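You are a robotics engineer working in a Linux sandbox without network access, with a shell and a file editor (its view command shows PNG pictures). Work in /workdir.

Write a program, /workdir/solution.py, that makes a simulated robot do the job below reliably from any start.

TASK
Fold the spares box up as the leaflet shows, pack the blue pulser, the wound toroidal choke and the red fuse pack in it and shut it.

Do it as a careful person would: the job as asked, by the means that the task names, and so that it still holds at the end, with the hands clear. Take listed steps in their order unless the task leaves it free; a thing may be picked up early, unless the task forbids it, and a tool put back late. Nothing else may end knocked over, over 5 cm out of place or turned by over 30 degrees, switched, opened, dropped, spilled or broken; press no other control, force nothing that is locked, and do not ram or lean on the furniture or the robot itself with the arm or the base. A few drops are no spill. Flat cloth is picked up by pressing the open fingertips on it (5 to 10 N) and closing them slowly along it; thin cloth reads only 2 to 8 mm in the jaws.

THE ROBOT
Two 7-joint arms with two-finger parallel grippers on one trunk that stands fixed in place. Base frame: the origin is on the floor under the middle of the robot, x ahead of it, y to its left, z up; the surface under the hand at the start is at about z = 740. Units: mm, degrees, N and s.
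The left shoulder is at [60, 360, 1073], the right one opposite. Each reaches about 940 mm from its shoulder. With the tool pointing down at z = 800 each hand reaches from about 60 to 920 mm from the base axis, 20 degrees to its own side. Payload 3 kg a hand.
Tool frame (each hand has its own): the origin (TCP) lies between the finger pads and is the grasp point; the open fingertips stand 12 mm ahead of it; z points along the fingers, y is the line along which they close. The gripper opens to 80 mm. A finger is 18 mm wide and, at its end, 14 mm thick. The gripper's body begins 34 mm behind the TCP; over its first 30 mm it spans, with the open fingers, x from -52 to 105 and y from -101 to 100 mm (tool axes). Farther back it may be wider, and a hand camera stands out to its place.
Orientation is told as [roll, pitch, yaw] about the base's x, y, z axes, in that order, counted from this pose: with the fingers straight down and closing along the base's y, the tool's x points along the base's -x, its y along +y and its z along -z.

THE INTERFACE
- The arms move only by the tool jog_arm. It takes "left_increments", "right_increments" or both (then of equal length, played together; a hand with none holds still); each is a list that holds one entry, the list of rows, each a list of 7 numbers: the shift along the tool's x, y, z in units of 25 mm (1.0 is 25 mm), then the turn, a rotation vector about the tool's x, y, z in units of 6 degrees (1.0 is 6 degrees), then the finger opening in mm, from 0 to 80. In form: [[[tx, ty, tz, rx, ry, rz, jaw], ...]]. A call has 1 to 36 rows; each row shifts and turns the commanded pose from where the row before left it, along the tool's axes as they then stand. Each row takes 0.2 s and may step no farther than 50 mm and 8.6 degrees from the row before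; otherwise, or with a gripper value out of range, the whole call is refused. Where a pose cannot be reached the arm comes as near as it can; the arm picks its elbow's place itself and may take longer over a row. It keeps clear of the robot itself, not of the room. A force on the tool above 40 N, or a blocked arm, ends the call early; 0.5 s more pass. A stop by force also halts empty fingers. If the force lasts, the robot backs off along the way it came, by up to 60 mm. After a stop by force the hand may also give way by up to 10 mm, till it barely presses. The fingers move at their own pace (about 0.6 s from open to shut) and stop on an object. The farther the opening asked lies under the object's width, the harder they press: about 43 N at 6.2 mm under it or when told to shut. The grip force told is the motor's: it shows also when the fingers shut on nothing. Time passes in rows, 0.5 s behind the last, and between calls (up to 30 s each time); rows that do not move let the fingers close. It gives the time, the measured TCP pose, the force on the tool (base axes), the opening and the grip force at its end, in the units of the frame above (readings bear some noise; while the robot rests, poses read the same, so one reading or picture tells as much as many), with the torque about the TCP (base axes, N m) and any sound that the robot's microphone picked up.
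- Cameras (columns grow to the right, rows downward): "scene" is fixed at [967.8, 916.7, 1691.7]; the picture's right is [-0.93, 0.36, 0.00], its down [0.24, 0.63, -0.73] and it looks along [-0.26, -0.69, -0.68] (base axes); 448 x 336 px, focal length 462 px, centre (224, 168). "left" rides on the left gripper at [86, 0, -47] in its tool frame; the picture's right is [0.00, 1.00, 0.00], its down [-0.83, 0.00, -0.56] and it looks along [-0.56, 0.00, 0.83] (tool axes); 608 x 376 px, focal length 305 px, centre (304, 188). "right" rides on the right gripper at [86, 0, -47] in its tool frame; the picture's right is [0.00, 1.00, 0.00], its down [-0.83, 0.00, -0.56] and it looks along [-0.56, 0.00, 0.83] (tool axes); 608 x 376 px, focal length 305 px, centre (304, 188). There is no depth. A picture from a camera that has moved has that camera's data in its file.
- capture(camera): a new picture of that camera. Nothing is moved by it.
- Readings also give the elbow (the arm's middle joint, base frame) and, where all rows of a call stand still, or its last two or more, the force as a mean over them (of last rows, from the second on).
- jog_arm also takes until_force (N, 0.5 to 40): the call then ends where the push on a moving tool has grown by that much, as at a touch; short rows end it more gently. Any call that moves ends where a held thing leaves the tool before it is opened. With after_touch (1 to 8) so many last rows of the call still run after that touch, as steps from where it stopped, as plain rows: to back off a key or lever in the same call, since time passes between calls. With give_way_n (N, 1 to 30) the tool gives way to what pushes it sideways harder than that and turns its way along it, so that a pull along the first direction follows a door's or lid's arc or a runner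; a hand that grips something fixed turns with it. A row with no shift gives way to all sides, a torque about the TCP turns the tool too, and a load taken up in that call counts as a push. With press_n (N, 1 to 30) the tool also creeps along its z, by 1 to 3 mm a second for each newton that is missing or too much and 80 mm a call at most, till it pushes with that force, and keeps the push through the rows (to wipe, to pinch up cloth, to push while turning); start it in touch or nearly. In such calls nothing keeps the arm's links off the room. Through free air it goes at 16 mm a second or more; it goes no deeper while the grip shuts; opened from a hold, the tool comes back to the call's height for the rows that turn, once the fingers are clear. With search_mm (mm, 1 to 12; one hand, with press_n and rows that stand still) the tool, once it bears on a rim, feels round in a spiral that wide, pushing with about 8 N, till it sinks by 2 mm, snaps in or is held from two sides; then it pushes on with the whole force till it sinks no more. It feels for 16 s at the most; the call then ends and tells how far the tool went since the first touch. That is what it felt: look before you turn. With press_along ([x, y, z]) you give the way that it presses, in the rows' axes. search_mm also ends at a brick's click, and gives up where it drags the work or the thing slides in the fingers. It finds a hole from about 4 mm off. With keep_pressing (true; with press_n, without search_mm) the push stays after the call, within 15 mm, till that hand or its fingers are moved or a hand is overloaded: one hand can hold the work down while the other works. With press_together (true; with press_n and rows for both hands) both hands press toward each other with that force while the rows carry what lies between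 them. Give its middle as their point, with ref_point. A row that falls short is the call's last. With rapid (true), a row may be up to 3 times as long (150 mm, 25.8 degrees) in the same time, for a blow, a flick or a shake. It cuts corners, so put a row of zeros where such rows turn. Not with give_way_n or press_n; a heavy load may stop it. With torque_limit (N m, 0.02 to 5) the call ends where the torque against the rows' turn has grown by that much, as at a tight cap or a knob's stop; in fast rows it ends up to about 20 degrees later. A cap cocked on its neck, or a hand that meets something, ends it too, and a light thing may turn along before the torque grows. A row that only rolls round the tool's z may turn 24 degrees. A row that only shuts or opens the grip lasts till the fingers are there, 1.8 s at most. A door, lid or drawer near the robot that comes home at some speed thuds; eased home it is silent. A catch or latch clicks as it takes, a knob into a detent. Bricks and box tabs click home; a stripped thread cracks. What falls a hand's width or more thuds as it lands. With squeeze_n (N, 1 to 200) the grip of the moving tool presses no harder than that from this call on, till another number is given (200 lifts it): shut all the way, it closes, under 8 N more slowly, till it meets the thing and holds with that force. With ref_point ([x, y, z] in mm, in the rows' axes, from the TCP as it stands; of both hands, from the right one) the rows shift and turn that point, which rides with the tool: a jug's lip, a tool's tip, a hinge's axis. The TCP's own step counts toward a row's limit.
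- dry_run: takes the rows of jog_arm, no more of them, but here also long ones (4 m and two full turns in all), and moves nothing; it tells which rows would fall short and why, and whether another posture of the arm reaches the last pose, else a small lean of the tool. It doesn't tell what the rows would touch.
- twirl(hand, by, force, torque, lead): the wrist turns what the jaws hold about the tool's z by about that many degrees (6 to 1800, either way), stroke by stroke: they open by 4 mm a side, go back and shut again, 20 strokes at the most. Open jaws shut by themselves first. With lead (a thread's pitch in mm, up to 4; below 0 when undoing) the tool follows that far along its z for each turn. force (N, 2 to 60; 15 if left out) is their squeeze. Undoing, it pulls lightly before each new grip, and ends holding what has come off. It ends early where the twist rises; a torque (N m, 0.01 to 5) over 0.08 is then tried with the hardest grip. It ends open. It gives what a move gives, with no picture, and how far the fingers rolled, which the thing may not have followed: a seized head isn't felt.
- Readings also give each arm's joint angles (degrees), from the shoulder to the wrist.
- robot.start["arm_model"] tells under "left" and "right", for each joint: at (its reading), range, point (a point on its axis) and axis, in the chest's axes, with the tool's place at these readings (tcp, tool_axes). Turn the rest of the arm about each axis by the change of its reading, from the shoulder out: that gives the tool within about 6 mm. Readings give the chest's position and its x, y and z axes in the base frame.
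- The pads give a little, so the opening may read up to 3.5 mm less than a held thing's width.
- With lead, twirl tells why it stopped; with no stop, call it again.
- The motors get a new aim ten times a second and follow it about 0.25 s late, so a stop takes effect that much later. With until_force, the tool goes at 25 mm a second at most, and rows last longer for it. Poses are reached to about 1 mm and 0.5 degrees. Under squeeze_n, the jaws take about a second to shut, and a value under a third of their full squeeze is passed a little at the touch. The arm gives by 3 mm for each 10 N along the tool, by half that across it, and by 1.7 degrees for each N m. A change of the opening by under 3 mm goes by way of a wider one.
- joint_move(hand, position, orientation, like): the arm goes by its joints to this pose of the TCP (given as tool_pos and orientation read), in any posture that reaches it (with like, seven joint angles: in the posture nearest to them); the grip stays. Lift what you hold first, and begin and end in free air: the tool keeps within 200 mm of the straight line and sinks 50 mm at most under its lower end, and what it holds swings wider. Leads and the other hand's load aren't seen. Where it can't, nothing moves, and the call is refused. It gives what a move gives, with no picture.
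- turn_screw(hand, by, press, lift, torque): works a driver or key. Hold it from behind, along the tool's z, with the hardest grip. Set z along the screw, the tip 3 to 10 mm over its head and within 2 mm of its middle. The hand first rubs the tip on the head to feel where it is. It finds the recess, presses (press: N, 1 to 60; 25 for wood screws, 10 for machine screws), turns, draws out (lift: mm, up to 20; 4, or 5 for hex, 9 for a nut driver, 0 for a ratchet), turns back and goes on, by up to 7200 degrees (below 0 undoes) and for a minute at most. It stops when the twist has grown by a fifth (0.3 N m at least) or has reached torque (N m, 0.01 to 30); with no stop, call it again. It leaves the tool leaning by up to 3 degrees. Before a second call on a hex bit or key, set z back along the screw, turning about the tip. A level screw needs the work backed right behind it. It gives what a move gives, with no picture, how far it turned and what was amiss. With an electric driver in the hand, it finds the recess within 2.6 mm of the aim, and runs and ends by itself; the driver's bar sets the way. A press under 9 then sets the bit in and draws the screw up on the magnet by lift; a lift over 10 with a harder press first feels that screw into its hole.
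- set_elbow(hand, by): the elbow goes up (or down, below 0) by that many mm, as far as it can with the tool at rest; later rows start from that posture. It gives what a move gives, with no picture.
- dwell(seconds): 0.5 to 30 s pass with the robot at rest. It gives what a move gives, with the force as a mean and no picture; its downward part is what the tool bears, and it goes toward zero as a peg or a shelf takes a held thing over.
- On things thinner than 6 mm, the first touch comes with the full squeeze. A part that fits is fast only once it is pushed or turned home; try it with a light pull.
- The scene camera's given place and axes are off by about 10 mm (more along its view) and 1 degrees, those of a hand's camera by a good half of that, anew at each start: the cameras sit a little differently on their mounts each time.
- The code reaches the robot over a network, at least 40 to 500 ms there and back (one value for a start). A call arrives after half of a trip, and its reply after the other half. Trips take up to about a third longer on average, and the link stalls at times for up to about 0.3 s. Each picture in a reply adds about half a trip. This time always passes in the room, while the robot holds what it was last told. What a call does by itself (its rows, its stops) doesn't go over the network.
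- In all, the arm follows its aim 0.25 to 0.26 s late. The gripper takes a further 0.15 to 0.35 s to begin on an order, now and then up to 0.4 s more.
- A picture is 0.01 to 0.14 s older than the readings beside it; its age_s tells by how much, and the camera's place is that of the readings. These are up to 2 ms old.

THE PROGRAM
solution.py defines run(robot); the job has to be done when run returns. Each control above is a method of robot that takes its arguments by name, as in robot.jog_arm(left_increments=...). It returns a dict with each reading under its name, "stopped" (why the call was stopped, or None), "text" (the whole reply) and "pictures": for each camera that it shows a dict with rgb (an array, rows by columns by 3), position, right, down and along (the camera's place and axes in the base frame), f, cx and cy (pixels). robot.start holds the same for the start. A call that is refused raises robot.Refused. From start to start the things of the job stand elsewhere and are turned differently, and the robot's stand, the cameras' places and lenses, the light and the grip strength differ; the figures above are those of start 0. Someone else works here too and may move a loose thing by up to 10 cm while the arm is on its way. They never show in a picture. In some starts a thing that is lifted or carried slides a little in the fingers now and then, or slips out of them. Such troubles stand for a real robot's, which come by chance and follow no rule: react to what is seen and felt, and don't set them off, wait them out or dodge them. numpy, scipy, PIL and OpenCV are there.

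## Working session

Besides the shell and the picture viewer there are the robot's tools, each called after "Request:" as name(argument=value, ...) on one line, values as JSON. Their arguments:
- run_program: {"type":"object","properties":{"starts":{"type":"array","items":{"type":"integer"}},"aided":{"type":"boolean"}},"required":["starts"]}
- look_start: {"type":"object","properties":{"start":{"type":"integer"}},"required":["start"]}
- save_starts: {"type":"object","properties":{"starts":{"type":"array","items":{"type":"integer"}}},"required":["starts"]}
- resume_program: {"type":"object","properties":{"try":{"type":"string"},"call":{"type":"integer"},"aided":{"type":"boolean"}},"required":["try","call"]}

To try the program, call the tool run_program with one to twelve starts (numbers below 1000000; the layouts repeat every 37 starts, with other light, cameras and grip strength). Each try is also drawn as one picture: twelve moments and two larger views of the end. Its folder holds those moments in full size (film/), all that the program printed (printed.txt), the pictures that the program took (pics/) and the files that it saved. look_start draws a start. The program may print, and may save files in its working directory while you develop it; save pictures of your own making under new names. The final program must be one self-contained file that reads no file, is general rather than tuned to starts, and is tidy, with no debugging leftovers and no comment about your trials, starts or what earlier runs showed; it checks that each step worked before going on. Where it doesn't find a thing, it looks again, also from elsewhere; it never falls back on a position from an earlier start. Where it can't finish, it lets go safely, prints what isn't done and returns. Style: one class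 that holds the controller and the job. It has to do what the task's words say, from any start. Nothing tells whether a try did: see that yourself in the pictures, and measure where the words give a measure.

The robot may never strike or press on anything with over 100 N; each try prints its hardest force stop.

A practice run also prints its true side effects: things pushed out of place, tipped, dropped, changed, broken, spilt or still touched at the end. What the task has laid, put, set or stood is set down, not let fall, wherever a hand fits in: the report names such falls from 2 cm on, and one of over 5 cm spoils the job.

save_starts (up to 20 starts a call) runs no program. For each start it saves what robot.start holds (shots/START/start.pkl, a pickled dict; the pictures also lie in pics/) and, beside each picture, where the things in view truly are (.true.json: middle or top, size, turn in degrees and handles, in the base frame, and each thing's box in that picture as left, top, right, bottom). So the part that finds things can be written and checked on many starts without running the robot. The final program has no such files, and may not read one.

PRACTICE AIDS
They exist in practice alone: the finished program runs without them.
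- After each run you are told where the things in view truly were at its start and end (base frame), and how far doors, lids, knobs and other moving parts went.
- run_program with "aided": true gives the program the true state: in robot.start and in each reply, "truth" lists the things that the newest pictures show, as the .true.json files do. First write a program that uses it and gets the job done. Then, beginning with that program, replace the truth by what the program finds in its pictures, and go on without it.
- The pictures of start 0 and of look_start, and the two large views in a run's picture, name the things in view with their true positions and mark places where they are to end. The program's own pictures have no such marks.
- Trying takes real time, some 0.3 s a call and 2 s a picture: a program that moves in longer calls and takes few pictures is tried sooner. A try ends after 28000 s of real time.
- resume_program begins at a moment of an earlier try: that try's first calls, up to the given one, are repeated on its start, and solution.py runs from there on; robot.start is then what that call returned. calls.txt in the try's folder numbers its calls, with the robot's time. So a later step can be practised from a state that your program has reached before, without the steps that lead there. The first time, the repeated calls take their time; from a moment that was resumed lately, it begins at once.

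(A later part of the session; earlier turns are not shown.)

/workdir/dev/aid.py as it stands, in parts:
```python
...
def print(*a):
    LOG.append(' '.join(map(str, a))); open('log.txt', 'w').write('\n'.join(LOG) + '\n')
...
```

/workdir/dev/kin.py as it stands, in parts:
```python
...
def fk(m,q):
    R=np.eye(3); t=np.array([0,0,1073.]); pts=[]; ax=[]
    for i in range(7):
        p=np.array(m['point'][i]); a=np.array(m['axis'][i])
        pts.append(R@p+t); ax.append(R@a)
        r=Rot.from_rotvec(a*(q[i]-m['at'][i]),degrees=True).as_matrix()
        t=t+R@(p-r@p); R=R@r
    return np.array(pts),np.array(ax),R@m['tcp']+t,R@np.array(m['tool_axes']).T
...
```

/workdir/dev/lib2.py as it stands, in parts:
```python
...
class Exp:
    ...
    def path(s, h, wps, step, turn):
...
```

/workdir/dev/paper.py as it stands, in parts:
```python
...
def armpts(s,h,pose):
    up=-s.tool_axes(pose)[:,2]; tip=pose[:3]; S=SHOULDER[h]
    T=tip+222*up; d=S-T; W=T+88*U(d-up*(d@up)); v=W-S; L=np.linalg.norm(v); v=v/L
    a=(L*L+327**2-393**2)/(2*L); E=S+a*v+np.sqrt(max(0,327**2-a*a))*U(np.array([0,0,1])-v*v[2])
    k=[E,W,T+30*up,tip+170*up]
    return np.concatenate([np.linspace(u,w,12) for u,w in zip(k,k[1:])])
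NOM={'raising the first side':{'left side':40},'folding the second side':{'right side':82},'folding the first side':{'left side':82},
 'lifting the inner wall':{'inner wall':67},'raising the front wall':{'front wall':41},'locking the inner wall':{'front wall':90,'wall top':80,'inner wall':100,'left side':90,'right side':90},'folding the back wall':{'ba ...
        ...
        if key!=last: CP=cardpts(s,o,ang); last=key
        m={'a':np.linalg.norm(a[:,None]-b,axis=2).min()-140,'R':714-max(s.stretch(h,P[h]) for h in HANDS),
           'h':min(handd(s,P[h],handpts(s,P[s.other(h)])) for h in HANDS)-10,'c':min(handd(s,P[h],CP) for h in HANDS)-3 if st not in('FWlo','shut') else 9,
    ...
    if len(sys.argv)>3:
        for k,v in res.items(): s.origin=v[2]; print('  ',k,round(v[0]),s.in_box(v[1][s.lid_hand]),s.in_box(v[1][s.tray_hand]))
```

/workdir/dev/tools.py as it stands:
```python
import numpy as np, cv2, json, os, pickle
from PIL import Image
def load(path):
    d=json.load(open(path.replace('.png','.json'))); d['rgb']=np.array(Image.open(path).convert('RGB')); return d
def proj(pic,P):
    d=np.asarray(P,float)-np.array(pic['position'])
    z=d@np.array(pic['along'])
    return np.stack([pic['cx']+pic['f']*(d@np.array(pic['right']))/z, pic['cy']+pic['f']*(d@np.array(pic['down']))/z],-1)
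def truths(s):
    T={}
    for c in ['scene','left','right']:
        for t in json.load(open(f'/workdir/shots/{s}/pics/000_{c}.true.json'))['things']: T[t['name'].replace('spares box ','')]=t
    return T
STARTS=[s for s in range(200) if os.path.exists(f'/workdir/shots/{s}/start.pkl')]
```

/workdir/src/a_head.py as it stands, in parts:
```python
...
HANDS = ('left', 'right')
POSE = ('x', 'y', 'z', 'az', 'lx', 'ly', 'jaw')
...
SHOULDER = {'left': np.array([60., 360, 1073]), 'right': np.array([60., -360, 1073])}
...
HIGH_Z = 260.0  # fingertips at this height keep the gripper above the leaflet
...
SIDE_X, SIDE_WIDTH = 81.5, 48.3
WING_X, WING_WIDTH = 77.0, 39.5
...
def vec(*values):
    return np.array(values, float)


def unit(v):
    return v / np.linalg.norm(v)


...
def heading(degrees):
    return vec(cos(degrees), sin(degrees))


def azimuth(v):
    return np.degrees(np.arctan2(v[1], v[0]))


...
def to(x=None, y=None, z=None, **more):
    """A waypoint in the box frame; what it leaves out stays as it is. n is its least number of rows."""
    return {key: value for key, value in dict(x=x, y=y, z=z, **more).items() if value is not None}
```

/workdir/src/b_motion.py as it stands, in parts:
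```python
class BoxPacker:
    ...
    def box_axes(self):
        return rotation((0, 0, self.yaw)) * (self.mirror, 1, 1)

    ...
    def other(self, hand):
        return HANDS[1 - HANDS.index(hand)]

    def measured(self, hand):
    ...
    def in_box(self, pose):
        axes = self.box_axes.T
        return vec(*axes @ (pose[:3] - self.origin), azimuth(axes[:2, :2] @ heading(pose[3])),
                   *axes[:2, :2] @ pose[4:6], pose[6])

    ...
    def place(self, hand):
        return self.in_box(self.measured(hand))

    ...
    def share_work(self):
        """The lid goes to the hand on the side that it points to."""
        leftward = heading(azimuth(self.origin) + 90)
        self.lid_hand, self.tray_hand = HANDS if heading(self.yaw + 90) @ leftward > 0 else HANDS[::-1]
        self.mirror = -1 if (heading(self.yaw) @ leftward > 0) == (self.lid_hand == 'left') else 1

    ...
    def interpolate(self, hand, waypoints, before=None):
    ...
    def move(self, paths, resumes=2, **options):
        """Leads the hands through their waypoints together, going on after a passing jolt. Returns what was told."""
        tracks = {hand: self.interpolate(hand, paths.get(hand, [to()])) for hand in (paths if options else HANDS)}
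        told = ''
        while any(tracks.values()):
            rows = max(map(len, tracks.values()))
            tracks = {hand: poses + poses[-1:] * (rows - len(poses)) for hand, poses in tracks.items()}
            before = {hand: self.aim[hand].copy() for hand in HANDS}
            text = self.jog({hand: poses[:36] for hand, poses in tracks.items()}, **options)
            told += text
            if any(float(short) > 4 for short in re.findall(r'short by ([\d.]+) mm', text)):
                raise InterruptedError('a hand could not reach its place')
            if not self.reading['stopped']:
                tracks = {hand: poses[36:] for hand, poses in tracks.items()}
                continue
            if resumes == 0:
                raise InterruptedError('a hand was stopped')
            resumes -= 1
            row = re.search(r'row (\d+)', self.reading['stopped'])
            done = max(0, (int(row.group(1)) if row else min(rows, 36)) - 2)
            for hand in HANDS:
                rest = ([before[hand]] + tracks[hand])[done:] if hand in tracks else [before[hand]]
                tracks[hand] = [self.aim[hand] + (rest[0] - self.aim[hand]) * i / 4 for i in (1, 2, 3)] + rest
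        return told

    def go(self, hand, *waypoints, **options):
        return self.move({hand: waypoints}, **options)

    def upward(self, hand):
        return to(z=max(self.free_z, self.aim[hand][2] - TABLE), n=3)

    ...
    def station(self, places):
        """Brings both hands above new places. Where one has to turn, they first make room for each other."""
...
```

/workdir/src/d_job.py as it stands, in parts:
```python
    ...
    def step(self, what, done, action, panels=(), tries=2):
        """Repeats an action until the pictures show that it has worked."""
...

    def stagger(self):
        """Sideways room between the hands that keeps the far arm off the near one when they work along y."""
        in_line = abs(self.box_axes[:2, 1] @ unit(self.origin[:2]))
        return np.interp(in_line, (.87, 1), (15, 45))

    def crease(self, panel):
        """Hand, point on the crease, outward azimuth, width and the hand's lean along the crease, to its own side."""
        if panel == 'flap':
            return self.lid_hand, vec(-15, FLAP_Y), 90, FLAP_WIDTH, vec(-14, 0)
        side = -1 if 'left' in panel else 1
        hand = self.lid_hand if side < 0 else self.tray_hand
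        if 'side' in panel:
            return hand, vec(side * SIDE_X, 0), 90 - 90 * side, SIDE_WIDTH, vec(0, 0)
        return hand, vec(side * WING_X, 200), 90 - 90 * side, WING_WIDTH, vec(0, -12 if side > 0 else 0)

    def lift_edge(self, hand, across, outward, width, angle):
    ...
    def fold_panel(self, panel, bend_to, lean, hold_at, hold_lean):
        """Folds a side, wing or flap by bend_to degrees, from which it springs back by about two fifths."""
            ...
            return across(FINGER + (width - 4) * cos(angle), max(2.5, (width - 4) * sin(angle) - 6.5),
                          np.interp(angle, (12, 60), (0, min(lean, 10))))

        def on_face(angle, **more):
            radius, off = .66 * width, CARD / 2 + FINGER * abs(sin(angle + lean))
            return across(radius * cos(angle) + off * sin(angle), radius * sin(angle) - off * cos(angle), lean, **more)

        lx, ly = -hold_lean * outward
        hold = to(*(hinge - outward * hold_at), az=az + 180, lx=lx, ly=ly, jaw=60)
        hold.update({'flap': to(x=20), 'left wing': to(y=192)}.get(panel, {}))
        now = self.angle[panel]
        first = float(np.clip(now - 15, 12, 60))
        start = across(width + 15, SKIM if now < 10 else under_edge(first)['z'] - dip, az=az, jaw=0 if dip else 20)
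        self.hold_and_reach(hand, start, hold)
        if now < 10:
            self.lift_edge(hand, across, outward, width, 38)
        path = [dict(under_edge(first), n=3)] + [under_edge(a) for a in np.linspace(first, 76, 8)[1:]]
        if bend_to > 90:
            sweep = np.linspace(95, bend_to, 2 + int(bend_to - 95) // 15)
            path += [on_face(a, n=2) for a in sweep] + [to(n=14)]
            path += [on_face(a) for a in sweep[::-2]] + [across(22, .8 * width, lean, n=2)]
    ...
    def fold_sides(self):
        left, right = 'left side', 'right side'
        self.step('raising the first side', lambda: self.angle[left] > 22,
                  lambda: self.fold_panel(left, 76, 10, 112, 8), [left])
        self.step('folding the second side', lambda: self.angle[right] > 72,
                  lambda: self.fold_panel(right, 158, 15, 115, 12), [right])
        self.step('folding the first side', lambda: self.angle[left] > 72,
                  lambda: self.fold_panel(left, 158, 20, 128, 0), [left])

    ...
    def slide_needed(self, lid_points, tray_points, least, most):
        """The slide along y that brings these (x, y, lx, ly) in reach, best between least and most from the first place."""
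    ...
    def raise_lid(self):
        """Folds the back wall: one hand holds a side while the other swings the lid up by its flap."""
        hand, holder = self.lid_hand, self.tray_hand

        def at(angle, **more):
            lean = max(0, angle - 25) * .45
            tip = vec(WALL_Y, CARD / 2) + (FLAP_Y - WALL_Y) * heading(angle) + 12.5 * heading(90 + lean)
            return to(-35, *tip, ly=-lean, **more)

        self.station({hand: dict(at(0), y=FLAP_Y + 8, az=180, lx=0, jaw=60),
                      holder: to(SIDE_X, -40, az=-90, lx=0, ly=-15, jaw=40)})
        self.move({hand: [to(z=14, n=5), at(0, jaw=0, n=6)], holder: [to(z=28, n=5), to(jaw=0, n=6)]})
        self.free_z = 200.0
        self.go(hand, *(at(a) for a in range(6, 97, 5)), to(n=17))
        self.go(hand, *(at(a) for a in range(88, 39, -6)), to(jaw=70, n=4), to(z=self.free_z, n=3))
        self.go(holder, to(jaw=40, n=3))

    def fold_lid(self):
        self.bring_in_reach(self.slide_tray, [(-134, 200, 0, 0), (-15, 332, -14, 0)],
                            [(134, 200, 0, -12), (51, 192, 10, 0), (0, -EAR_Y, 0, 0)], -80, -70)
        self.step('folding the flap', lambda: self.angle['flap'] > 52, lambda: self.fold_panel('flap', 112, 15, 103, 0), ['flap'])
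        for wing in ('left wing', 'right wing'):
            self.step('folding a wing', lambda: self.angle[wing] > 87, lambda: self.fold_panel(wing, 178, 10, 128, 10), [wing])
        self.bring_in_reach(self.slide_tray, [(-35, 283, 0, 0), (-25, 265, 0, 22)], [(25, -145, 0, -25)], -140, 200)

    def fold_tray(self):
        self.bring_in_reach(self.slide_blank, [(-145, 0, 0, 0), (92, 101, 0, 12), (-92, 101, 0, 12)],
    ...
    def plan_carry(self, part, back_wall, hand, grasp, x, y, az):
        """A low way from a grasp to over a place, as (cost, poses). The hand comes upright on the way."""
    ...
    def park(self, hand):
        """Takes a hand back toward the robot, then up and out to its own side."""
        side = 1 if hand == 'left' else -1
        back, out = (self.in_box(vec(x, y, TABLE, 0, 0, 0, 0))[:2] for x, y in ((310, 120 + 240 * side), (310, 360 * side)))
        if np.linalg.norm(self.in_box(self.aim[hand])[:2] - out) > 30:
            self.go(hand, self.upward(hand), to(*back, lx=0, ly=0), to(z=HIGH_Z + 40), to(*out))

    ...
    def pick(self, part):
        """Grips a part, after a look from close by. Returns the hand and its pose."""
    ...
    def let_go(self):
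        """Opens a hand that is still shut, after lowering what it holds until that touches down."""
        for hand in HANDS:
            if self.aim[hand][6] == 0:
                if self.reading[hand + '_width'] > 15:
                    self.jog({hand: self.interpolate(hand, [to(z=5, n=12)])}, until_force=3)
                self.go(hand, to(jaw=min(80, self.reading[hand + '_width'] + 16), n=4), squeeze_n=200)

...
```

```bash
cd /workdir && python - <<'E'
p='/workdir/src/b_motion.py'; t=open(p).read()
t=t.replace("""        tracks = {hand: self.interpolate(hand, paths.get(hand, [to()])) for hand in (paths if options else HANDS)}
""","""        tracks = {hand: self.interpolate(hand, waypoints) for hand, waypoints in paths.items()}
""")
t=t.replace("heading(azimuth(self.origin) + 90)","heading(azimuth(self.origin) + 83)")
open(p,'w').write(t)
p='/workdir/dev/paper.py'; t=open(p).read()
t=t.replace("""    return np.concatenate([np.linspace(u,w,12) for u,w in zip(k,k[1:])])
""","""    n=43*U(np.cross(T-W,-up)); assert n@np.cross([0,0,1],v)>0
    return np.concatenate([np.linspace(u,w,12) for u,w in zip(k,k[1:])]+[np.linspace(W+.2*(T-W),W+.4*(E-W),12)+n])
""").replace(".min()-140",".min()-135")
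open(p,'w').write(t)
E
cat > dev/gap2.py <<'E'
import sys,glob; sys.path.insert(0,'/workdir/dev')
from kin import *
U=lambda v:v/np.linalg.norm(v)
def pts(m,q):
    p,a,t,R=fk(m,q); up=-R[:,2]; E,W,T=p[3],p[4],p[6]+107*up; k=[E,W,T+30*up,T-52*up]; n=43*U(np.cross(T-W,-up))
    return np.concatenate([np.linspace(u,w,12) for u,w in zip(k,k[1:])]+[np.linspace(W+.2*(T-W),W+.4*(E-W),12)+n])
M=pickle.load(open('/workdir/shots/29/start.pkl','rb'))['arm_model']
for M,D in [(M,pickle.load(open(glob.glob('/workdir/runs/071*/d.pkl')[0],'rb')))]+[pickle.load(open(f,'rb')) for f in glob.glob('/workdir/runs/0[26][09]*/d.pkl')]:
  for d in D:
        dd=np.linalg.norm(pts(M['left'],d['left_joint angles'])[:,None]-pts(M['right'],d['right_joint angles']),axis=2); i,j=np.unravel_index(dd.argmin(),dd.shape)
        if dd.min()<140 or 'meet' in d['text']: print('M'*('meet' in d['text'])+str(round(dd.min())),f'({i},{j})F{np.linalg.norm(d["left_force"]):.0f}',end=' ')
  print()
E
python dev/gap2.py; ALL='s.look_over(),s.fold_tray(),s.fold_lid(),s.pack(),setattr(s,"stage","shut"),s.shut_lid()'; echo "$ALL" > dev/ALL; dev/P "$ALL" | cut -d'|' -f1
```

```text
M130 (23,39)F1 M133 (25,37)F1 M125 (23,40)F0 M130 (23,39)F1 M130 (23,39)F1 M133 (27,38)F1 M133 (28,36)F1 M131 (29,39)F0 M129 (23,39)F1 M129 (26,37)F0 M130 (26,37)F1 M132 (26,37)F1 
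128 (28,36)F1 120 (26,36)F1 131 (35,36)F1 118 (35,35)F1 127 (23,39)F1 120 (27,41)F1 129 (25,40)F1 107 (30,36)F11 M110 (27,36)F1 139 (30,36)F0 M124 (31,36)F1 
M141 (30,36)F1 136 (33,36)F1 122 (28,36)F1 132 (35,35)F1 M139 (28,37)F1 
133 (5,23)F1 102 (4,23)F1 75 (4,23)F0 M74 (4,23)F1 120 (23,47)F1 M93 (23,47)F1 M136 (8,23)F0 
136 (32,36)F1 
0 -38 LSra:a-3 LSfo:a-14 LW:a-7 packr:c-1 
1 -91 LFE:a-27 FWra:a-7 FWlo:a-9 slidb:a-9 F:a-9 F:R-4 LW:a-2 packw:L-18 packr:L-15 packr:c-1 
2 -43 packr:L-6 packr:c-1 
3 -59 packw:L-12 packr:c-1 
4 -90 F:a-2 packr:L-21 packr:c-1 
5 -66 packr:L-2 packr:c-1 
6 -58 packr:c-1 
8 -43 LSfo:a-8 packw:L-13 packr:L-8 packr:c-1 
9 -36 LSra:a-4 RSfo:a-2 LSfo:a-15 LW:a-7 packb:L-5 packw:L-12 packr:L-16 packr:c-1 
10 -86 packw:L-17 packr:c-1 
11 -19 start:a-6 LSra:a-31 RSfo:a-26 LSfo:a-36 LFE:a-23 LW:a-28 RW:a-13 BWfo:a-26 packr:c-1 
12 -55 packr:c-1 
13 -77 packb:L-24 packw:L-13 packr:c-1 
14 -71 packb:L-13 packr:L-17 packr:c-1 
15 -110 FWra:a-5 FWlo:a-6 slidb:a-6 F:a-29 LW:a-18 packb:L-6 packr:L-15 packr:c-1 
16 -69 packr:L-5 packr:c-1 
17 -24 LSra:a-16 RSfo:a-12 LSfo:a-26 LFE:a-7 LW:a-15 BWfo:a-11 packr:c-1 
18 -48 packr:c-1 
19 -102 slidb:R-31 LFE:a-37 FWra:a-5 FWlo:a-9 slidb:a-9 F:a-7 F:R-3 packw:L-11 packr:c-1 
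20 -112 F:a-27 LW:a-16 LW:L-6 packw:L-19 packr:L-24 packr:c-1 
21 -72 packb:L-17 packr:L-11 packr:c-1 
22 -65 packb:L-8 packr:L-23 packr:c-1 
23 -70 start:L-6 packb:L-4 packr:L-8 packr:c-1 
24 -62 packr:c-1 
25 -80 packr:L-13 packr:c-1 
26 -80 packb:L-16 packw:L-7 packr:L-7 packr:c-1 
27 84 FWlo:a-20 slidb:a-2 F:a-14 packw:L-16 packr:L-11 packr:c-1 
28 -75 packr:c-1 
29 -15 start:a-13 slidb:a-13 LSra:a-38 RSfo:a-33 LSfo:a-41 LFE:a-30 LW:a-35 RW:a-18 BWfo:a-31 packw:L-13 packr:c-1 shut:L-2 
30 -77 packr:c-1 
31 -66 packb:L-14 packr:L-11 packr:c-1 
32 -16 start:a-18 LSra:a-41 RSfo:a-32 LSfo:a-40 LFE:a-33 LW:a-30 RW:a-15 fetcw:h-34 BWfo:a-34 packr:L-13 packr:c-1 
33 -67 packr:L-13 packr:c-1 
34 -32 LSra:a-11 RSfo:a-8 LSfo:a-22 LFE:a-2 LW:a-13 packr:c-1 
35 68 RSfo:L-4 FWlo:a-15 F:a-1 packb:L-13 packw:L-6 packr:L-8 packr:c-1 
36 -45 LSfo:a-1 packr:c-1 
44 -102 FWra:a-5 FWlo:a-2 slidb:a-2 F:a-30 LW:a-19 packw:L-13 packr:c-1 
```

```bash
cd /workdir && python - <<'E'
p='/workdir/src/d_job.py'; t=open(p).read()
def rep(a,b):
    global t
    assert t.count(a)==1,(a,t.count(a)); t=t.replace(a,b)
rep('''    def stagger(self):
        """Sideways room between the hands that keeps the far arm off the near one when they work along y."""
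        in_line = abs(self.box_axes[:2, 1] @ unit(self.origin[:2]))
        return np.interp(in_line, (.87, 1), (15, 45))
''','''    def crowding(self, axis):
        """From 0 to 1, how much room to the side the far arm needs when the hands work along the box's x or y."""
        in_line = self.box_axes[:2, axis] @ unit(self.origin[:2]) * (-1, 1)[axis]
        far_hand = self.lid_hand if in_line > 0 else self.tray_hand
        return np.interp(abs(in_line), {'left': (.85, 1), 'right': (.55, .92)}[far_hand], (0, 1))

    def stagger(self):
        return 15 + 30 * self.crowding(1)
''')
rep("""            return hand, vec(side * SIDE_X, 0), 90 - 90 * side, SIDE_WIDTH, vec(0, 0)
        return hand, vec(side * WING_X, 200), 90 - 90 * side, WING_WIDTH, vec(0, -12 if side > 0 else 0)
""","""            return hand, vec(SIDE_X, -30 * self.crowding(0)) * side, 90 - 90 * side, SIDE_WIDTH, vec(0, 0)
        if side < 0:
            return hand, vec(-WING_X, 200 + 25 * self.crowding(0)), 180, WING_WIDTH, vec(0, 0)
        return hand, vec(WING_X, 200), 0, WING_WIDTH, vec(0, -12)
""")
rep("""        hold = to(*(hinge - outward * hold_at), az=az + 180, lx=lx, ly=ly, jaw=60)
        hold.update({'flap': to(x=20), 'left wing': to(y=192)}.get(panel, {}))
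""","""        hold = to(*hold_at, az=az + 180, lx=lx, ly=ly, jaw=80 if 'side' in panel else 60)
""")
rep("jaw=0 if dip else 20)","jaw=0 if dip else 30)")
rep("left, right = 'left side', 'right side'","left, right, y = 'left side', 'right side', 35 * self.crowding(0)")
rep("(left, 76, 10, 112, 8)","(left, 76, 10, (30, -y), 8)")
rep("(right, 158, 15, 115, 12)","(right, 158, 15, (-34, y), 12)")
rep("(left, 158, 20, 128, 0)","(left, 158, 20, (46, -y), 0)")
rep("""        self.step('folding the flap', lambda: self.angle['flap'] > 52, lambda: self.fold_panel('flap', 112, 15, 103, 0), ['flap'])
        for wing in ('left wing', 'right wing'):
            self.step('folding a wing', lambda: self.angle[wing] > 87, lambda: self.fold_panel(wing, 178, 10, 128, 10), [wing])
""","""        self.step('folding the flap', lambda: self.angle['flap'] > 52,
                  lambda: self.fold_panel('flap', 112, 15, (self.stagger() - 10, 172), 8), ['flap'])
        for wing, hold_at in (('left wing', (65, 192)), ('right wing', (-51, 200 + 22 * self.crowding(0)))):
            self.step('folding a wing', lambda: self.angle[wing] > 87,
                      lambda: self.fold_panel(wing, 178, 10, hold_at, 10), [wing])
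""")
rep("(51, 192, 10, 0)","(65, 192, 10, 0)")
rep("return to(-35, *tip, ly=-lean, **more)","return to(-45, *tip, ly=-lean, **more)")
rep("to(SIDE_X, -40, az=-90, lx=0, ly=-15, jaw=40)","to(SIDE_X, -50, az=-90, lx=0, ly=-22, jaw=40)")
open(p,'w').write(t)
p='/workdir/dev/paper.py'; t=open(p).read()
t=t.replace(".min()-135",".min()-130").replace("s.origin=v[2]; print(","s.origin=v[2]; k[1] in sys.argv[3] and v[0]<-4 and print(")
open(p,'w').write(t)
E
python dev/paper.py "$(cat dev/ALL)" 32,1,19,15,44,27 aRhc | cut -d'|' -f1 | sed 's/\. / /g; s/  */ /g'
```

```text
32 -16 start:a-13 LSra:a-13 LSfo:a-4 fetcw:h-26 BWfo:a-14 packr:L-13 packr:c-1 
 ('start', 'a') -13 [-130 -0 150 180 0 0 80.] [ 90 0 150 0 0 0 80.]
 ('LSra', 'a') -13 [-130 -0 150 180 0 0 80.] [ 90 0 150 0 0 0 80.]
 ('LSfo', 'a') -4 [-53 30 14 180 -20 0 30.] [ 46 -35 3 0 0 0 80.]
 ('fetcw', 'h') -26 [-48 222 130 180 -10 -0 60.] [-31 45 130 0 -0 -6 0.]
 ('BWfo', 'a') -14 [-45 52 207 180 0 -32 0.] [ 82 -50 28 -90 0 -22 0.]
1 -91 LFE:a-22 FWra:a-2 FWlo:a-4 slidb:a-4 F:c-8 F:R-4 packw:L-18 packr:L-15 packr:c-1 
 ('LFE', 'a') -22 [-35 115 130 90 -0 18 70.] [ -92 -101 130 -90 0 -12 32.]
 ('FWlo', 'a') -4 [ -0 75 130 90 0 20 61.] [ 22 -76 130 -0 -0 -0 70.]
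 ('slidb', 'a') -4 [ -0 75 130 90 0 20 61.] [ 22 -76 130 -0 -0 -0 70.]
 ('F', 'c') -8 [-15 330 7 90 -14 -0 0.] [ 34 172 3 -90 -0 -8 60.]
19 -102 slidb:R-31 LFE:a-32 FWlo:a-4 slidb:a-4 F:c-8 F:R-3 packw:L-11 packr:c-1 
 ('slidb', 'R') -31 [-35 230 2 90 0 0 60.] [ 35 0 2 -90 0 0 60.]
 ('LFE', 'a') -32 [-35 115 130 90 0 18 70.] [ -92 -101 130 -90 0 -12 32.]
 ('FWlo', 'a') -4 [ 0 75 130 90 0 20 61.] [ 23 -76 130 -0 -0 0 70.]
 ('slidb', 'a') -4 [ 0 75 130 90 0 20 61.] [ 23 -76 130 -0 -0 0 70.]
 ('F', 'c') -8 [-15 330 7 90 -14 -0 0.] [ 34 172 3 -90 -0 -8 60.]
15 -110 F:c-8 packb:L-6 packr:L-15 packr:c-1 
 ('F', 'c') -8 [-15 330 7 90 -14 -0 0.] [ 35 172 3 -90 -0 -8 60.]
44 -102 F:c-8 packw:L-13 packr:c-1 
 ('F', 'c') -8 [-15 330 7 90 -14 0 0.] [ 35 172 3 -90 -0 -8 60.]
27 84 FWlo:a-12 F:c-8 packw:L-16 packr:L-11 packr:c-1 
 ('FWlo', 'a') -12 [-0 75 80 90 0 20 61.] [ 23 -76 1 -0 0 0 0.]
 ('F', 'c') -8 [-15 330 7 90 -14 -0 0.] [ 35 172 3 -90 -0 -8 60.]
```

```bash
cd /workdir && cat > dev/ed.py <<'E'
import glob
def rep(a,b,n=1):
    hits=[(p,open(p).read()) for p in glob.glob('/workdir/src/[a-e]_*.py')]; c=sum(t.count(a) for p,t in hits)
    assert c==n,(a,c)
    for p,t in hits:
        if a in t: open(p,'w').write(t.replace(a,b))
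E
python - <<'E'
import sys; sys.path.insert(0,'/workdir/dev')
from ed import rep
rep("(150.0, to(-130, 0, az=180), to(90, 0, az=0))","(150.0, to(-130, 35, az=180), to(90, -35, az=0))")
rep("return to(-45, *tip, ly=-lean, **more)","return to(-40, *tip, lx=-lean / 3, ly=-lean, **more)")
rep("az=180, lx=0, jaw=60),","az=180, jaw=60),")
rep("(self.stagger() - 10, 172), 8)","(self.stagger() - 5, 172), 0)")
rep("""        places = self.station({self.lid_hand: to(-35, 230, az=90, lx=0, ly=0, jaw=60),
                               self.tray_hand: to(35, 0, az=-90, lx=0, ly=0, jaw=60)})
""","""        y = 0 if distance > 0 else -115
        places = self.station({self.lid_hand: to(-35, y + 240, az=90, lx=0, ly=0, jaw=60),
                               self.tray_hand: to(35, y, az=-90, lx=0, ly=0, jaw=60)})
""")
rep("abs(self.slide_needed(*needs)) < 12","abs(self.slide_needed(*needs)) < 18")
rep("""        if np.linalg.norm((pose - self.aim[hand])[[0, 1, 3]]) > 25:
            self.park(self.other(hand))
""","""        self.park(self.other(hand))
        if np.linalg.norm((pose - self.aim[hand])[[0, 1, 3]]) > 25:
""")
rep("self.go(self.lid_hand, to(z=80, n=3))","self.go(self.lid_hand, to(y=84, z=56, n=2), to(-20, 115, 80, n=2))")
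rep("""            if any(float(short) > 4 for short in re.findall(r'short by ([\\d.]+) mm', text)):
                raise InterruptedError('a hand could not reach its place')
            if not self.reading['stopped']:
""","""            if not self.reading['stopped']:
                if any(np.linalg.norm((poses[:36][-1] - self.aim[hand])[:3]) > 6 for hand, poses in tracks.items()):
                    raise InterruptedError('a hand could not reach its place')
""")
rep("""        for hand in HANDS:
            if self.reading['stopped'] or f'{hand} hand out of reach' in text:
                self.aim[hand][:6] = self.measured(hand)[:6]
""","""        if self.reading['stopped'] or 'out of reach' in text:
            for hand in HANDS:
                self.aim[hand][:6] = self.measured(hand)[:6]
""")
rep("""        self.move({hand: [self.upward(hand)] for hand in HANDS})
""","""        try:
            self.move({hand: [self.upward(hand)] for hand in HANDS})
        except InterruptedError:
            back = {hand: self.aim[hand] + vec(*25 * unit(SHOULDER[hand] - self.aim[hand][:3]), 0, 0, 0, 0) for hand in HANDS}
            self.move({hand: [to(*self.in_box(back[hand])[:3], n=3), self.upward(hand)] for hand in HANDS})
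""")
rep("""                print(f'{what}: {trouble}')
""","""                print(f'{what}: {trouble}')
                self.let_go()
""")
rep("""        try:
            hand, grasp = self.pick(part)
            width = self.reading[hand + '_width']
            _, poses = self.plan_carry(part, self.angle['back wall'], hand, grasp, x, y, az)
            way = [dict(zip(POSE, self.in_box(pose))) for pose in poses]
            self.go(hand, to(z=way[0]['z'], n=3), *way, to(z=floor + 12 + np.hypot(*grasp[4:6]) / 2, n=3), resumes=0)
            self.parts[part] = self.origin + self.box_axes @ (x, y, floor), *self.parts[part][1:]
            self.go(hand, to(n=2), to(z=floor + 3.5, n=5), squeeze_n=8, resumes=0)
            self.go(hand, to(jaw=min(80, width + 10), n=4), to(z=75, n=4), squeeze_n=200)
        finally:
            self.let_go()
""","""        hand, grasp = self.pick(part)
        width = self.reading[hand + '_width']
        _, poses = self.plan_carry(part, self.angle['back wall'], hand, grasp, x, y, az)
        way = [dict(zip(POSE, self.in_box(pose))) for pose in poses]
        self.go(hand, to(z=way[0]['z'], n=3), *way, to(z=floor + 12 + np.hypot(*grasp[4:6]) / 2, n=3), resumes=0)
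        self.parts[part] = self.origin + self.box_axes @ (x, y, floor), *self.parts[part][1:]
        self.go(hand, to(n=2), to(z=floor + 3.5, n=5), squeeze_n=8, resumes=0)
        self.go(hand, to(jaw=min(80, width + 10), n=4), to(z=75, n=4), squeeze_n=200)
""")
E
dev/P "$(cat dev/ALL)" | cut -d'|' -f1 | sed -E 's/pack.:[Lc]-[0-9]+ //g' | grep :; dev/mk 's.run()'
```

```text
1 -91 LFE:a-22 FWra:a-2 F:R-4 
11 -19 BWfo:a-13 
15 -110 F:a-7 
19 -102 LFE:a-32 F:R-3 
20 -112 F:a-4 LW:L-6 
23 -70 start:L-6 
29 -15 LSfo:a-2 LW:a-6 BWfo:L-9 BWfo:a-14 shut:L-2 
32 -16 LSfo:a-4 fetcw:h-26 BWfo:a-22 
35 68 RSfo:L-4 BWfo:R-2 shut:R-3 
44 -102 F:a-7 
```

```bash
cd /workdir && python dev/paper.py "$(cat dev/ALL)" 32,29 aRhL | sed 's/\. / /g; s/  */ /g'
```

```text
32 -16 LSfo:a-4 fetcw:h-26 BWfo:a-22 packr:L-13 packr:c-1 | wL0/9+2* bR10/9+2 wR10/8+2 rR10/6+2
 ('LSfo', 'a') -4 [-53 30 14 180 -20 0 30.] [ 46 -35 3 0 0 0 80.]
 ('fetcw', 'h') -26 [-48 222 130 180 -10 -0 60.] [-31 45 130 0 -0 -6 0.]
 ('BWfo', 'a') -22 [-40 52 207 180 -11 -32 0.] [ 82 -50 28 -90 0 -22 0.]
 ('packr', 'L') -13 [-326 351 300 180 0 0 70.] [ 81 -175 4 -73 -3 10 72.]
29 -15 LSfo:a-2 LW:a-6 BWfo:L-9 BWfo:a-14 packw:L-13 packr:c-1 shut:L-2 | bL20/23+4* bR10/8+2 wR10/8+2 rR20/15+4
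 ('LW', 'a') -6 [-51 225 4 180 -10 0 30.] [ 62 192 5 0 10 -0 60.]
 ('BWfo', 'L') -9 [-40 283 14 180 0 0 60.] [ 81 -50 28 -90 -0 -22 40.]
 ('BWfo', 'a') -14 [-40 52 207 180 -11 -32 0.] [ 81 -50 28 -90 -0 -22 0.]
 ('packw', 'L') -13 [-357 334 300 180 0 0 70.] [191 72 4 0 -10 -0 62.]
```

```bash
cd /workdir && python - <<'E'
import sys; sys.path.insert(0,'/workdir/dev')
from ed import rep
rep("return to(-40, *tip, lx=-lean / 3, ly=-lean, **more)","return to(-40, *tip, lx=0, ly=-lean, **more)")
rep("lean = max(0, angle - 25) * .45","lean = max(0, angle - 25) * (.45 - .12 * self.crowding(0))")
rep("to(SIDE_X, -50, az=-90, lx=0, ly=-22, jaw=40)","to(SIDE_X, -50, az=-90, lx=0, ly=-18, jaw=40)")
rep("""            self.go(hand, self.upward(hand), to(*back, lx=0, ly=0), to(z=HIGH_Z + 40), to(*out))
""","""            aside = to(y=min(0, self.place(hand)[1])) if hand == self.tray_hand else to()
            self.go(hand, self.upward(hand), aside, to(*back, lx=0, ly=0), to(z=HIGH_Z + 40), to(*out))
""")
E
dev/P "$(cat dev/ALL)" | cut -d'|' -f1 | sed -E 's/pack.:[Lc]-[0-9]+ //g' | grep :; dev/mk 's.run()'
```

```text
1 -91 LFE:a-22 FWra:a-2 F:R-4 
15 -110 F:a-7 
19 -102 LFE:a-32 F:R-3 
20 -112 F:a-4 LW:L-6 
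23 -70 start:L-6 
29 -15 LSfo:a-2 LW:a-6 BWfo:L-7 shut:L-2 
32 -16 LSfo:a-4 
35 68 RSfo:L-4 BWfo:R-13 shut:R-3 
44 -102 F:a-7 
```

Request:
run_program(starts=[19,27,32,15], aided=true)

```text
start 19: the program ran to its end; ended at 443 s after 196 calls; force stops 0; side effects: pressed on wallx+ with the arm or base; picture: runs/072_start19/film.png
truly, at the start (base frame, mm): spares box middle [517.0, -79.0, 741.0], turned -102.0 degrees; blue pulser middle [907.0, -284.0, 750.0], turned -36.0 degrees; spares box inside top [518.0, -80.0, 743.0], turned -102.0 degrees; wound toroidal choke middle [746.0, -296.0, 750.0], turned -26.0 degrees; red fuse pack middle [328.0, -269.0, 750.0], turned 66.0 degrees; leaflet middle [541.0, -489.0, 873.0], turned -173.0 degrees; spares box left back ear middle [639.0, 2.0, 741.0], turned to 0.0 degrees (shut 90.0, open 0.0); spares box left side middle [539.0, 24.0, 741.0], turned to -0.0 degrees (shut 90.0, open 0.0); spares box back wall middle [618.0, -101.0, 741.0], turned to -0.0 degrees (shut 90.0, open 0.0); spares box left lid wing middle [737.0, -29.0, 741.0], turned to 0.0 degrees (shut 90.0, open 0.0); spares box right front ear middle [392.0, -160.0, 741.0], turned to -0.0 degrees (shut 90.0, open 0.0); spares box right side middle [494.0, -183.0, 741.0], turned to 0.0 degrees (shut 90.0, open 0.0); spares box lid middle [713.0, -122.0, 741.0], turned to 0.0 degrees (shut 90.0, open 0.0); spares box left front ear middle [437.0, 46.0, 741.0], turned to -0.0 degrees (shut 90.0, open 0.0); spares box front wall middle [416.0, -57.0, 741.0], turned to -0.0 degrees (shut 90.0, open 0.0); spares box right back ear middle [595.0, -204.0, 741.0], turned to 0.0 degrees (shut 90.0, open 0.0)
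truly, at the end (base frame, mm): spares box middle [353.0, -47.0, 741.0], turned -101.0 degrees; blue pulser middle [319.0, -59.0, 753.0], turned 169.0 degrees; spares box inside top [355.0, -47.0, 743.0], turned -101.0 degrees; wound toroidal choke middle [388.0, -80.0, 753.0], turned -101.0 degrees; red fuse pack middle [328.0, -269.0, 750.0], turned 66.0 degrees; spares box right side middle [338.0, -127.0, 766.0], turned to 90.1 degrees (shut 90.0, open 0.0); spares box right lid wing middle [501.0, -151.0, 835.0], turned to 97.8 degrees (shut 90.0, open 0.0); spares box right back ear middle [419.0, -115.0, 765.0], turned to 86.1 degrees (shut 90.0, open 0.0); spares box wall top middle [279.0, -32.0, 790.0], turned to 80.9 degrees (shut 90.0, open 0.0); spares box inner wall middle [283.0, -33.0, 767.0], turned to 98.1 degrees (shut 90.0, open 0.0); spares box lid middle [524.0, -80.0, 819.0], turned to 0.2 degrees (shut 90.0, open 0.0); spares box front wall middle [276.0, -32.0, 766.0], turned to 89.5 degrees (shut 90.0, open 0.0); spares box back wall middle [450.0, -65.0, 757.0], turned to 39.1 degrees (shut 90.0, open 0.0); spares box lid flap middle [578.0, -91.0, 885.0], turned to 56.3 degrees (shut 90.0, open 0.0); leaflet middle [541.0, -489.0, 873.0], turned -173.0 degrees; spares box left back ear middle [441.0, -8.0, 766.0], turned to 84.8 degrees (shut 90.0, open 0.0)
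truly, parts that move: spares box left back ear turns from 90 (shut) to 0 (open) degrees: 0 at the start, -57.7 to 86.6 on the way, 84.8 at the end; spares box left side turns from 90 (shut) to 0 (open) degrees: -0 at the start, -0 to 154.6 on the way, 89 at the end; spares box back wall turns from 90 (shut) to 0 (open) degrees: -0 at the start, -0.8 to 39.2 on the way, 39.1 at the end; spares box left lid wing turns from 90 (shut) to 0 (open) degrees: 0 at the start, 0 to 172 on the way, 97.7 at the end; spares box right front ear turns from 90 (shut) to 0 (open) degrees: -0 at the start, -63.3 to 90 on the way, 89.6 at the end; spares box right side turns from 90 (shut) to 0 (open) degrees: 0 at the start, 0 to 156.3 on the way, 90.1 at the end; spares box lid turns from 90 (shut) to 0 (open) degrees: 0 at the start, -0.4 to 8.6 on the way, 0.2 at the end; spares box left front ear turns from 90 (shut) to 0 (open) degrees: -0 at the start, -57.8 to 90.1 on the way, 89.6 at the end

start 27: the program ran to its end; ended at 513 s after 203 calls; force stops 0; side effects: none; picture: runs/072_start27/film.png
truly, at the start (base frame, mm): spares box middle [665.0, 41.0, 741.0], turned 84.0 degrees; blue pulser middle [840.0, -138.0, 750.0], turned -149.0 degrees; spares box inside top [663.0, 42.0, 743.0], turned 84.0 degrees; wound toroidal choke middle [603.0, -203.0, 750.0], turned 163.0 degrees; red fuse pack middle [481.0, -178.0, 750.0], turned 94.0 degrees; leaflet middle [721.0, -375.0, 873.0], turned 177.0 degrees; spares box right side middle [676.0, 146.0, 741.0], turned to -0.0 degrees (shut 90.0, open 0.0); spares box right back ear middle [574.0, 158.0, 741.0], turned to 0.0 degrees (shut 90.0, open 0.0); spares box right front ear middle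 [781.0, 135.0, 741.0], turned to -0.0 degrees (shut 90.0, open 0.0); spares box back wall middle [562.0, 53.0, 741.0], turned to -0.0 degrees (shut 90.0, open 0.0); spares box right lid wing middle [472.0, 159.0, 741.0], turned to 0.0 degrees (shut 90.0, open 0.0); spares box left back ear middle [551.0, -52.0, 741.0], turned to 0.0 degrees (shut 90.0, open 0.0); spares box front wall middle [767.0, 30.0, 741.0], turned to -0.0 degrees (shut 90.0, open 0.0); spares box wall top middle [795.0, 27.0, 741.0], turned to -0.0 degrees (shut 90.0, open 0.0); spares box lid middle [465.0, 64.0, 741.0], turned to -0.0 degrees (shut 90.0, open 0.0); spares box left lid wing middle [451.0, -31.0, 741.0], turned to 0.0 degrees (shut 90.0, open 0.0)
truly, at the end (base frame, mm): spares box middle [519.0, 64.0, 741.0], turned 82.0 degrees; spares box lid middle [512.0, 65.0, 788.0], turned to 93.4 degrees (shut 90.0, open 0.0); spares box wall top middle [594.0, 54.0, 790.0], turned to 89.7 degrees (shut 90.0, open 0.0); spares box right lid wing middle [524.0, 139.0, 770.0], turned to 97.9 degrees (shut 90.0, open 0.0); spares box lid flap middle [586.0, 55.0, 768.0], turned to 86.2 degrees (shut 90.0, open 0.0); spares box front wall middle [597.0, 54.0, 766.0], turned to 89.4 degrees (shut 90.0, open 0.0); spares box right side middle [530.0, 145.0, 766.0], turned to 89.4 degrees (shut 90.0, open 0.0); spares box inner wall middle [590.0, 55.0, 766.0], turned to 89.4 degrees (shut 90.0, open 0.0); spares box left lid wing middle [505.0, -9.0, 770.0], turned to 97.9 degrees (shut 90.0, open 0.0); spares box back wall middle [439.0, 75.0, 766.0], turned to 87.5 degrees (shut 90.0, open 0.0); spares box left side middle [508.0, -16.0, 766.0], turned to 90.0 degrees (shut 90.0,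 open 0.0); small toroid middle [972.0, 45.0, 757.0], turned 180.0 degrees; leaflet middle [721.0, -375.0, 873.0], turned 177.0 degrees
truly, parts that move: spares box right side turns from 90 (shut) to 0 (open) degrees: -0 at the start, -0 to 153.8 on the way, 89.4 at the end; spares box right back ear turns from 90 (shut) to 0 (open) degrees: 0 at the start, -55.2 to 90 on the way, 89.4 at the end; spares box right front ear turns from 90 (shut) to 0 (open) degrees: -0 at the start, -55.3 to 89.7 on the way, 89.6 at the end; spares box back wall turns from 90 (shut) to 0 (open) degrees: -0 at the start, -0.5 to 90.5 on the way, 87.5 at the end; spares box right lid wing turns from 90 (shut) to 0 (open) degrees: 0 at the start, -0.3 to 172 on the way, 97.9 at the end; spares box left back ear turns from 90 (shut) to 0 (open) degrees: 0 at the start, -64.4 to 90.3 on the way, 90 at the end; spares box front wall turns from 90 (shut) to 0 (open) degrees: -0 at the start, -0.1 to 90.1 on the way, 89.4 at the end; spares box wall top turns from 90 (shut) to 0 (open) degrees: -0 at the start, -0 to 90.6 on the way, 89.7 at the end

start 32: the program ran to its end; ended at 362 s after 158 calls; force stops 9, the hardest at 42 N; side effects: none; picture: runs/072_start32/film.png
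truly, at the start (base frame, mm): spares box middle [547.0, 3.0, 741.0], turned -16.0 degrees; blue pulser middle [688.0, -129.0, 750.0], turned -130.0 degrees; spares box inside top [547.0, 4.0, 743.0], turned -16.0 degrees; wound toroidal choke middle [794.0, 117.0, 750.0], turned -22.0 degrees; red fuse pack middle [556.0, -258.0, 750.0], turned 1.0 degrees; spares box lid middle [603.0, 196.0, 741.0], turned to -0.0 degrees (shut 90.0, open 0.0); spares box left lid wing middle [512.0, 226.0, 741.0], turned to 0.0 degrees (shut 90.0, open 0.0); spares box back wall middle [576.0, 102.0, 741.0], turned to -0.0 degrees (shut 90.0, open 0.0); spares box left back ear middle [474.0, 131.0, 741.0], turned to 0.0 degrees (shut 90.0, open 0.0); spares box lid flap middle [629.0, 286.0, 741.0], turned to 0.0 degrees (shut 90.0, open 0.0); spares box right lid wing middle [696.0, 172.0, 741.0], turned to 0.0 degrees (shut 90.0, open 0.0); spares box right back ear middle [677.0, 72.0, 741.0], turned to 0.0 degrees (shut 90.0, open 0.0); leaflet middle [855.0, -192.0, 873.0], turned -135.0 degrees; spares box right front ear middle [619.0, -128.0, 741.0], turned to -0.0 degrees (shut 90.0, open 0.0); spares box inner wall middle [503.0, -149.0, 741.0], turned to 0.0 degrees (shut 90.0, open 0.0); spares box left side middle [445.0, 32.0, 741.0], turned to 0.0 degrees (shut 90.0, open 0.0)
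truly, at the end (base frame, mm): spares box middle [511.0, -56.0, 742.0], turned -32.0 degrees; blue pulser middle [685.0, -133.0, 763.0], turned -150.0 degrees; spares box inside top [512.0, -54.0, 743.0], turned -32.0 degrees; wound toroidal choke middle [794.0, 117.0, 750.0], turned -22.0 degrees; spares box left lid wing middle [553.0, 160.0, 760.0], turned to 81.4 degrees (shut 90.0, open 0.0); spares box lid middle [618.0, 115.0, 741.0], turned to 0.0 degrees (shut 90.0, open 0.0); spares box right lid wing middle [701.0, 66.0, 742.0], turned to 1.4 degrees (shut 90.0, open 0.0); spares box right back ear middle [596.0, -24.0, 766.0], turned to 97.3 degrees (shut 90.0, open 0.0); spares box lid flap middle [662.0, 184.0, 759.0], turned to 64.1 degrees (shut 90.0, open 0.0); spares box back wall middle [566.0, 32.0, 742.0], turned to -0.0 degrees (shut 90.0, open 0.0); spares box left back ear middle [507.0, 42.0, 766.0], turned to 79.5 degrees (shut 90.0, open 0.0); spares box right side middle [581.0, -99.0, 766.0], turned to 88.9 degrees (shut 90.0, open 0.0); spares box left side middle [442.0, -12.0, 766.0], turned to 88.9 degrees (shut 90.0, open 0.0); spares box wall top middle [471.0, -120.0, 790.0], turned to 78.2 degrees (shut 90.0, open 0.0); spares box inner wall middle [473.0, -117.0, 767.0], turned to 100.8 degrees (shut 90.0, open 0.0); leaflet middle [855.0, -192.0, 873.0], turned -135.0 degrees
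truly, parts that move: spares box lid turns from 90 (shut) to 0 (open) degrees: -0 at the start, -0.2 to 0.8 on the way, 0 at the end; spares box left lid wing turns from 90 (shut) to 0 (open) degrees: 0 at the start, -0.1 to 158 on the way, 81.4 at the end; spares box back wall turns from 90 (shut) to 0 (open) degrees: -0 at the start, -1.1 to 0.2 on the way, -0 at the end; spares box left back ear turns from 90 (shut) to 0 (open) degrees: 0 at the start, -51 to 96.3 on the way, 79.5 at the end; spares box lid flap turns from 90 (shut) to 0 (open) degrees: 0 at the start, 0 to 64.5 on the way, 64.1 at the end; spares box right lid wing turns from 90 (shut) to 0 (open) degrees: 0 at the start, 0 to 6 on the way, 1.4 at the end; spares box right back ear turns from 90 (shut) to 0 (open) degrees: 0 at the start, -61.2 to 109.4 on the way, 97.3 at the end; spares box right front ear turns from 90 (shut) to 0 (open) degrees: -0 at the start, -56.6 to 90 on the way, 89.6 at the end

start 15: the program ran to its end; ended at 450 s after 208 calls; force stops 2, the hardest at 40 N; side effects: none; picture: runs/072_start15/film.png
truly, at the start (base frame, mm): spares box middle [566.0, -26.0, 741.0], turned -110.0 degrees; blue pulser middle [828.0, -262.0, 750.0], turned -55.0 degrees; spares box inside top [567.0, -26.0, 743.0], turned -110.0 degrees; wound toroidal choke middle [616.0, -241.0, 750.0], turned -129.0 degrees; red fuse pack middle [471.0, -243.0, 750.0], turned -19.0 degrees; spares box front wall middle [469.0, 10.0, 741.0], turned to -0.0 degrees (shut 90.0, open 0.0); spares box wall top middle [443.0, 19.0, 741.0], turned to -0.0 degrees (shut 90.0, open 0.0); spares box inner wall middle [418.0, 28.0, 741.0], turned to 0.0 degrees (shut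 90.0, open 0.0); spares box left front ear middle [503.0, 109.0, 741.0], turned to -0.0 degrees (shut 90.0, open 0.0); spares box left side middle [602.0, 73.0, 741.0], turned to -0.0 degrees (shut 90.0, open 0.0); spares box right front ear middle [431.0, -89.0, 741.0], turned to -0.0 degrees (shut 90.0, open 0.0); leaflet middle [663.0, -438.0, 873.0], turned 177.0 degrees; spares box right side middle [529.0, -125.0, 741.0], turned to 0.0 degrees (shut 90.0, open 0.0); spares box back wall middle [663.0, -61.0, 741.0], turned to -0.0 degrees (shut 90.0, open 0.0); spares box left back ear middle [698.0, 38.0, 741.0], turned to 0.0 degrees (shut 90.0, open 0.0); spares box right back ear middle [626.0, -160.0, 741.0], turned to 0.0 degrees (shut 90.0, open 0.0)
truly, at the end (base frame, mm): spares box middle [506.0, 11.0, 741.0], turned -113.0 degrees; spares box lid middle [511.0, 9.0, 787.0], turned to 92.1 degrees (shut 90.0, open 0.0); spares box wall top middle [436.0, 41.0, 790.0], turned to 81.6 degrees (shut 90.0, open 0.0); spares box right lid wing middle [480.0, -58.0, 769.0], turned to 97.6 degrees (shut 90.0, open 0.0); spares box lid flap middle [443.0, 38.0, 766.0], turned to 88.0 degrees (shut 90.0, open 0.0); spares box inner wall middle [440.0, 40.0, 767.0], turned to 97.4 degrees (shut 90.0, open 0.0); spares box right side middle [474.0, -64.0, 766.0], turned to 89.3 degrees (shut 90.0, open 0.0); spares box front wall middle [433.0, 42.0, 766.0], turned to 89.5 degrees (shut 90.0, open 0.0); spares box left lid wing middle [538.0, 79.0, 769.0], turned to 97.5 degrees (shut 90.0, open 0.0); spares box back wall middle [579.0, -20.0, 766.0], turned to 89.5 degrees (shut 90.0, open 0.0); spares box left side middle [538.0, 87.0, 766.0], turned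 to 89.7 degrees (shut 90.0, open 0.0)
truly, parts that move: spares box front wall turns from 90 (shut) to 0 (open) degrees: -0 at the start, -0.1 to 90.6 on the way, 89.5 at the end; spares box wall top turns from 90 (shut) to 0 (open) degrees: -0 at the start, -0 to 85.8 on the way, 81.6 at the end; spares box inner wall turns from 90 (shut) to 0 (open) degrees: 0 at the start, 0 to 131.4 on the way, 97.4 at the end; spares box left front ear turns from 90 (shut) to 0 (open) degrees: -0 at the start, -65.5 to 90.1 on the way, 89.6 at the end; spares box left side turns from 90 (shut) to 0 (open) degrees: -0 at the start, -0 to 157 on the way, 89.7 at the end; spares box right front ear turns from 90 (shut) to 0 (open) degrees: -0 at the start, -17.3 to 90.1 on the way, 89.6 at the end; spares box right side turns from 90 (shut) to 0 (open) degrees: 0 at the start, 0 to 135.4 on the way, 89.3 at the end; spares box back wall turns from 90 (shut) to 0 (open) degrees: -0 at the start, -1.6 to 90.5 on the way, 89.5 at the end
```

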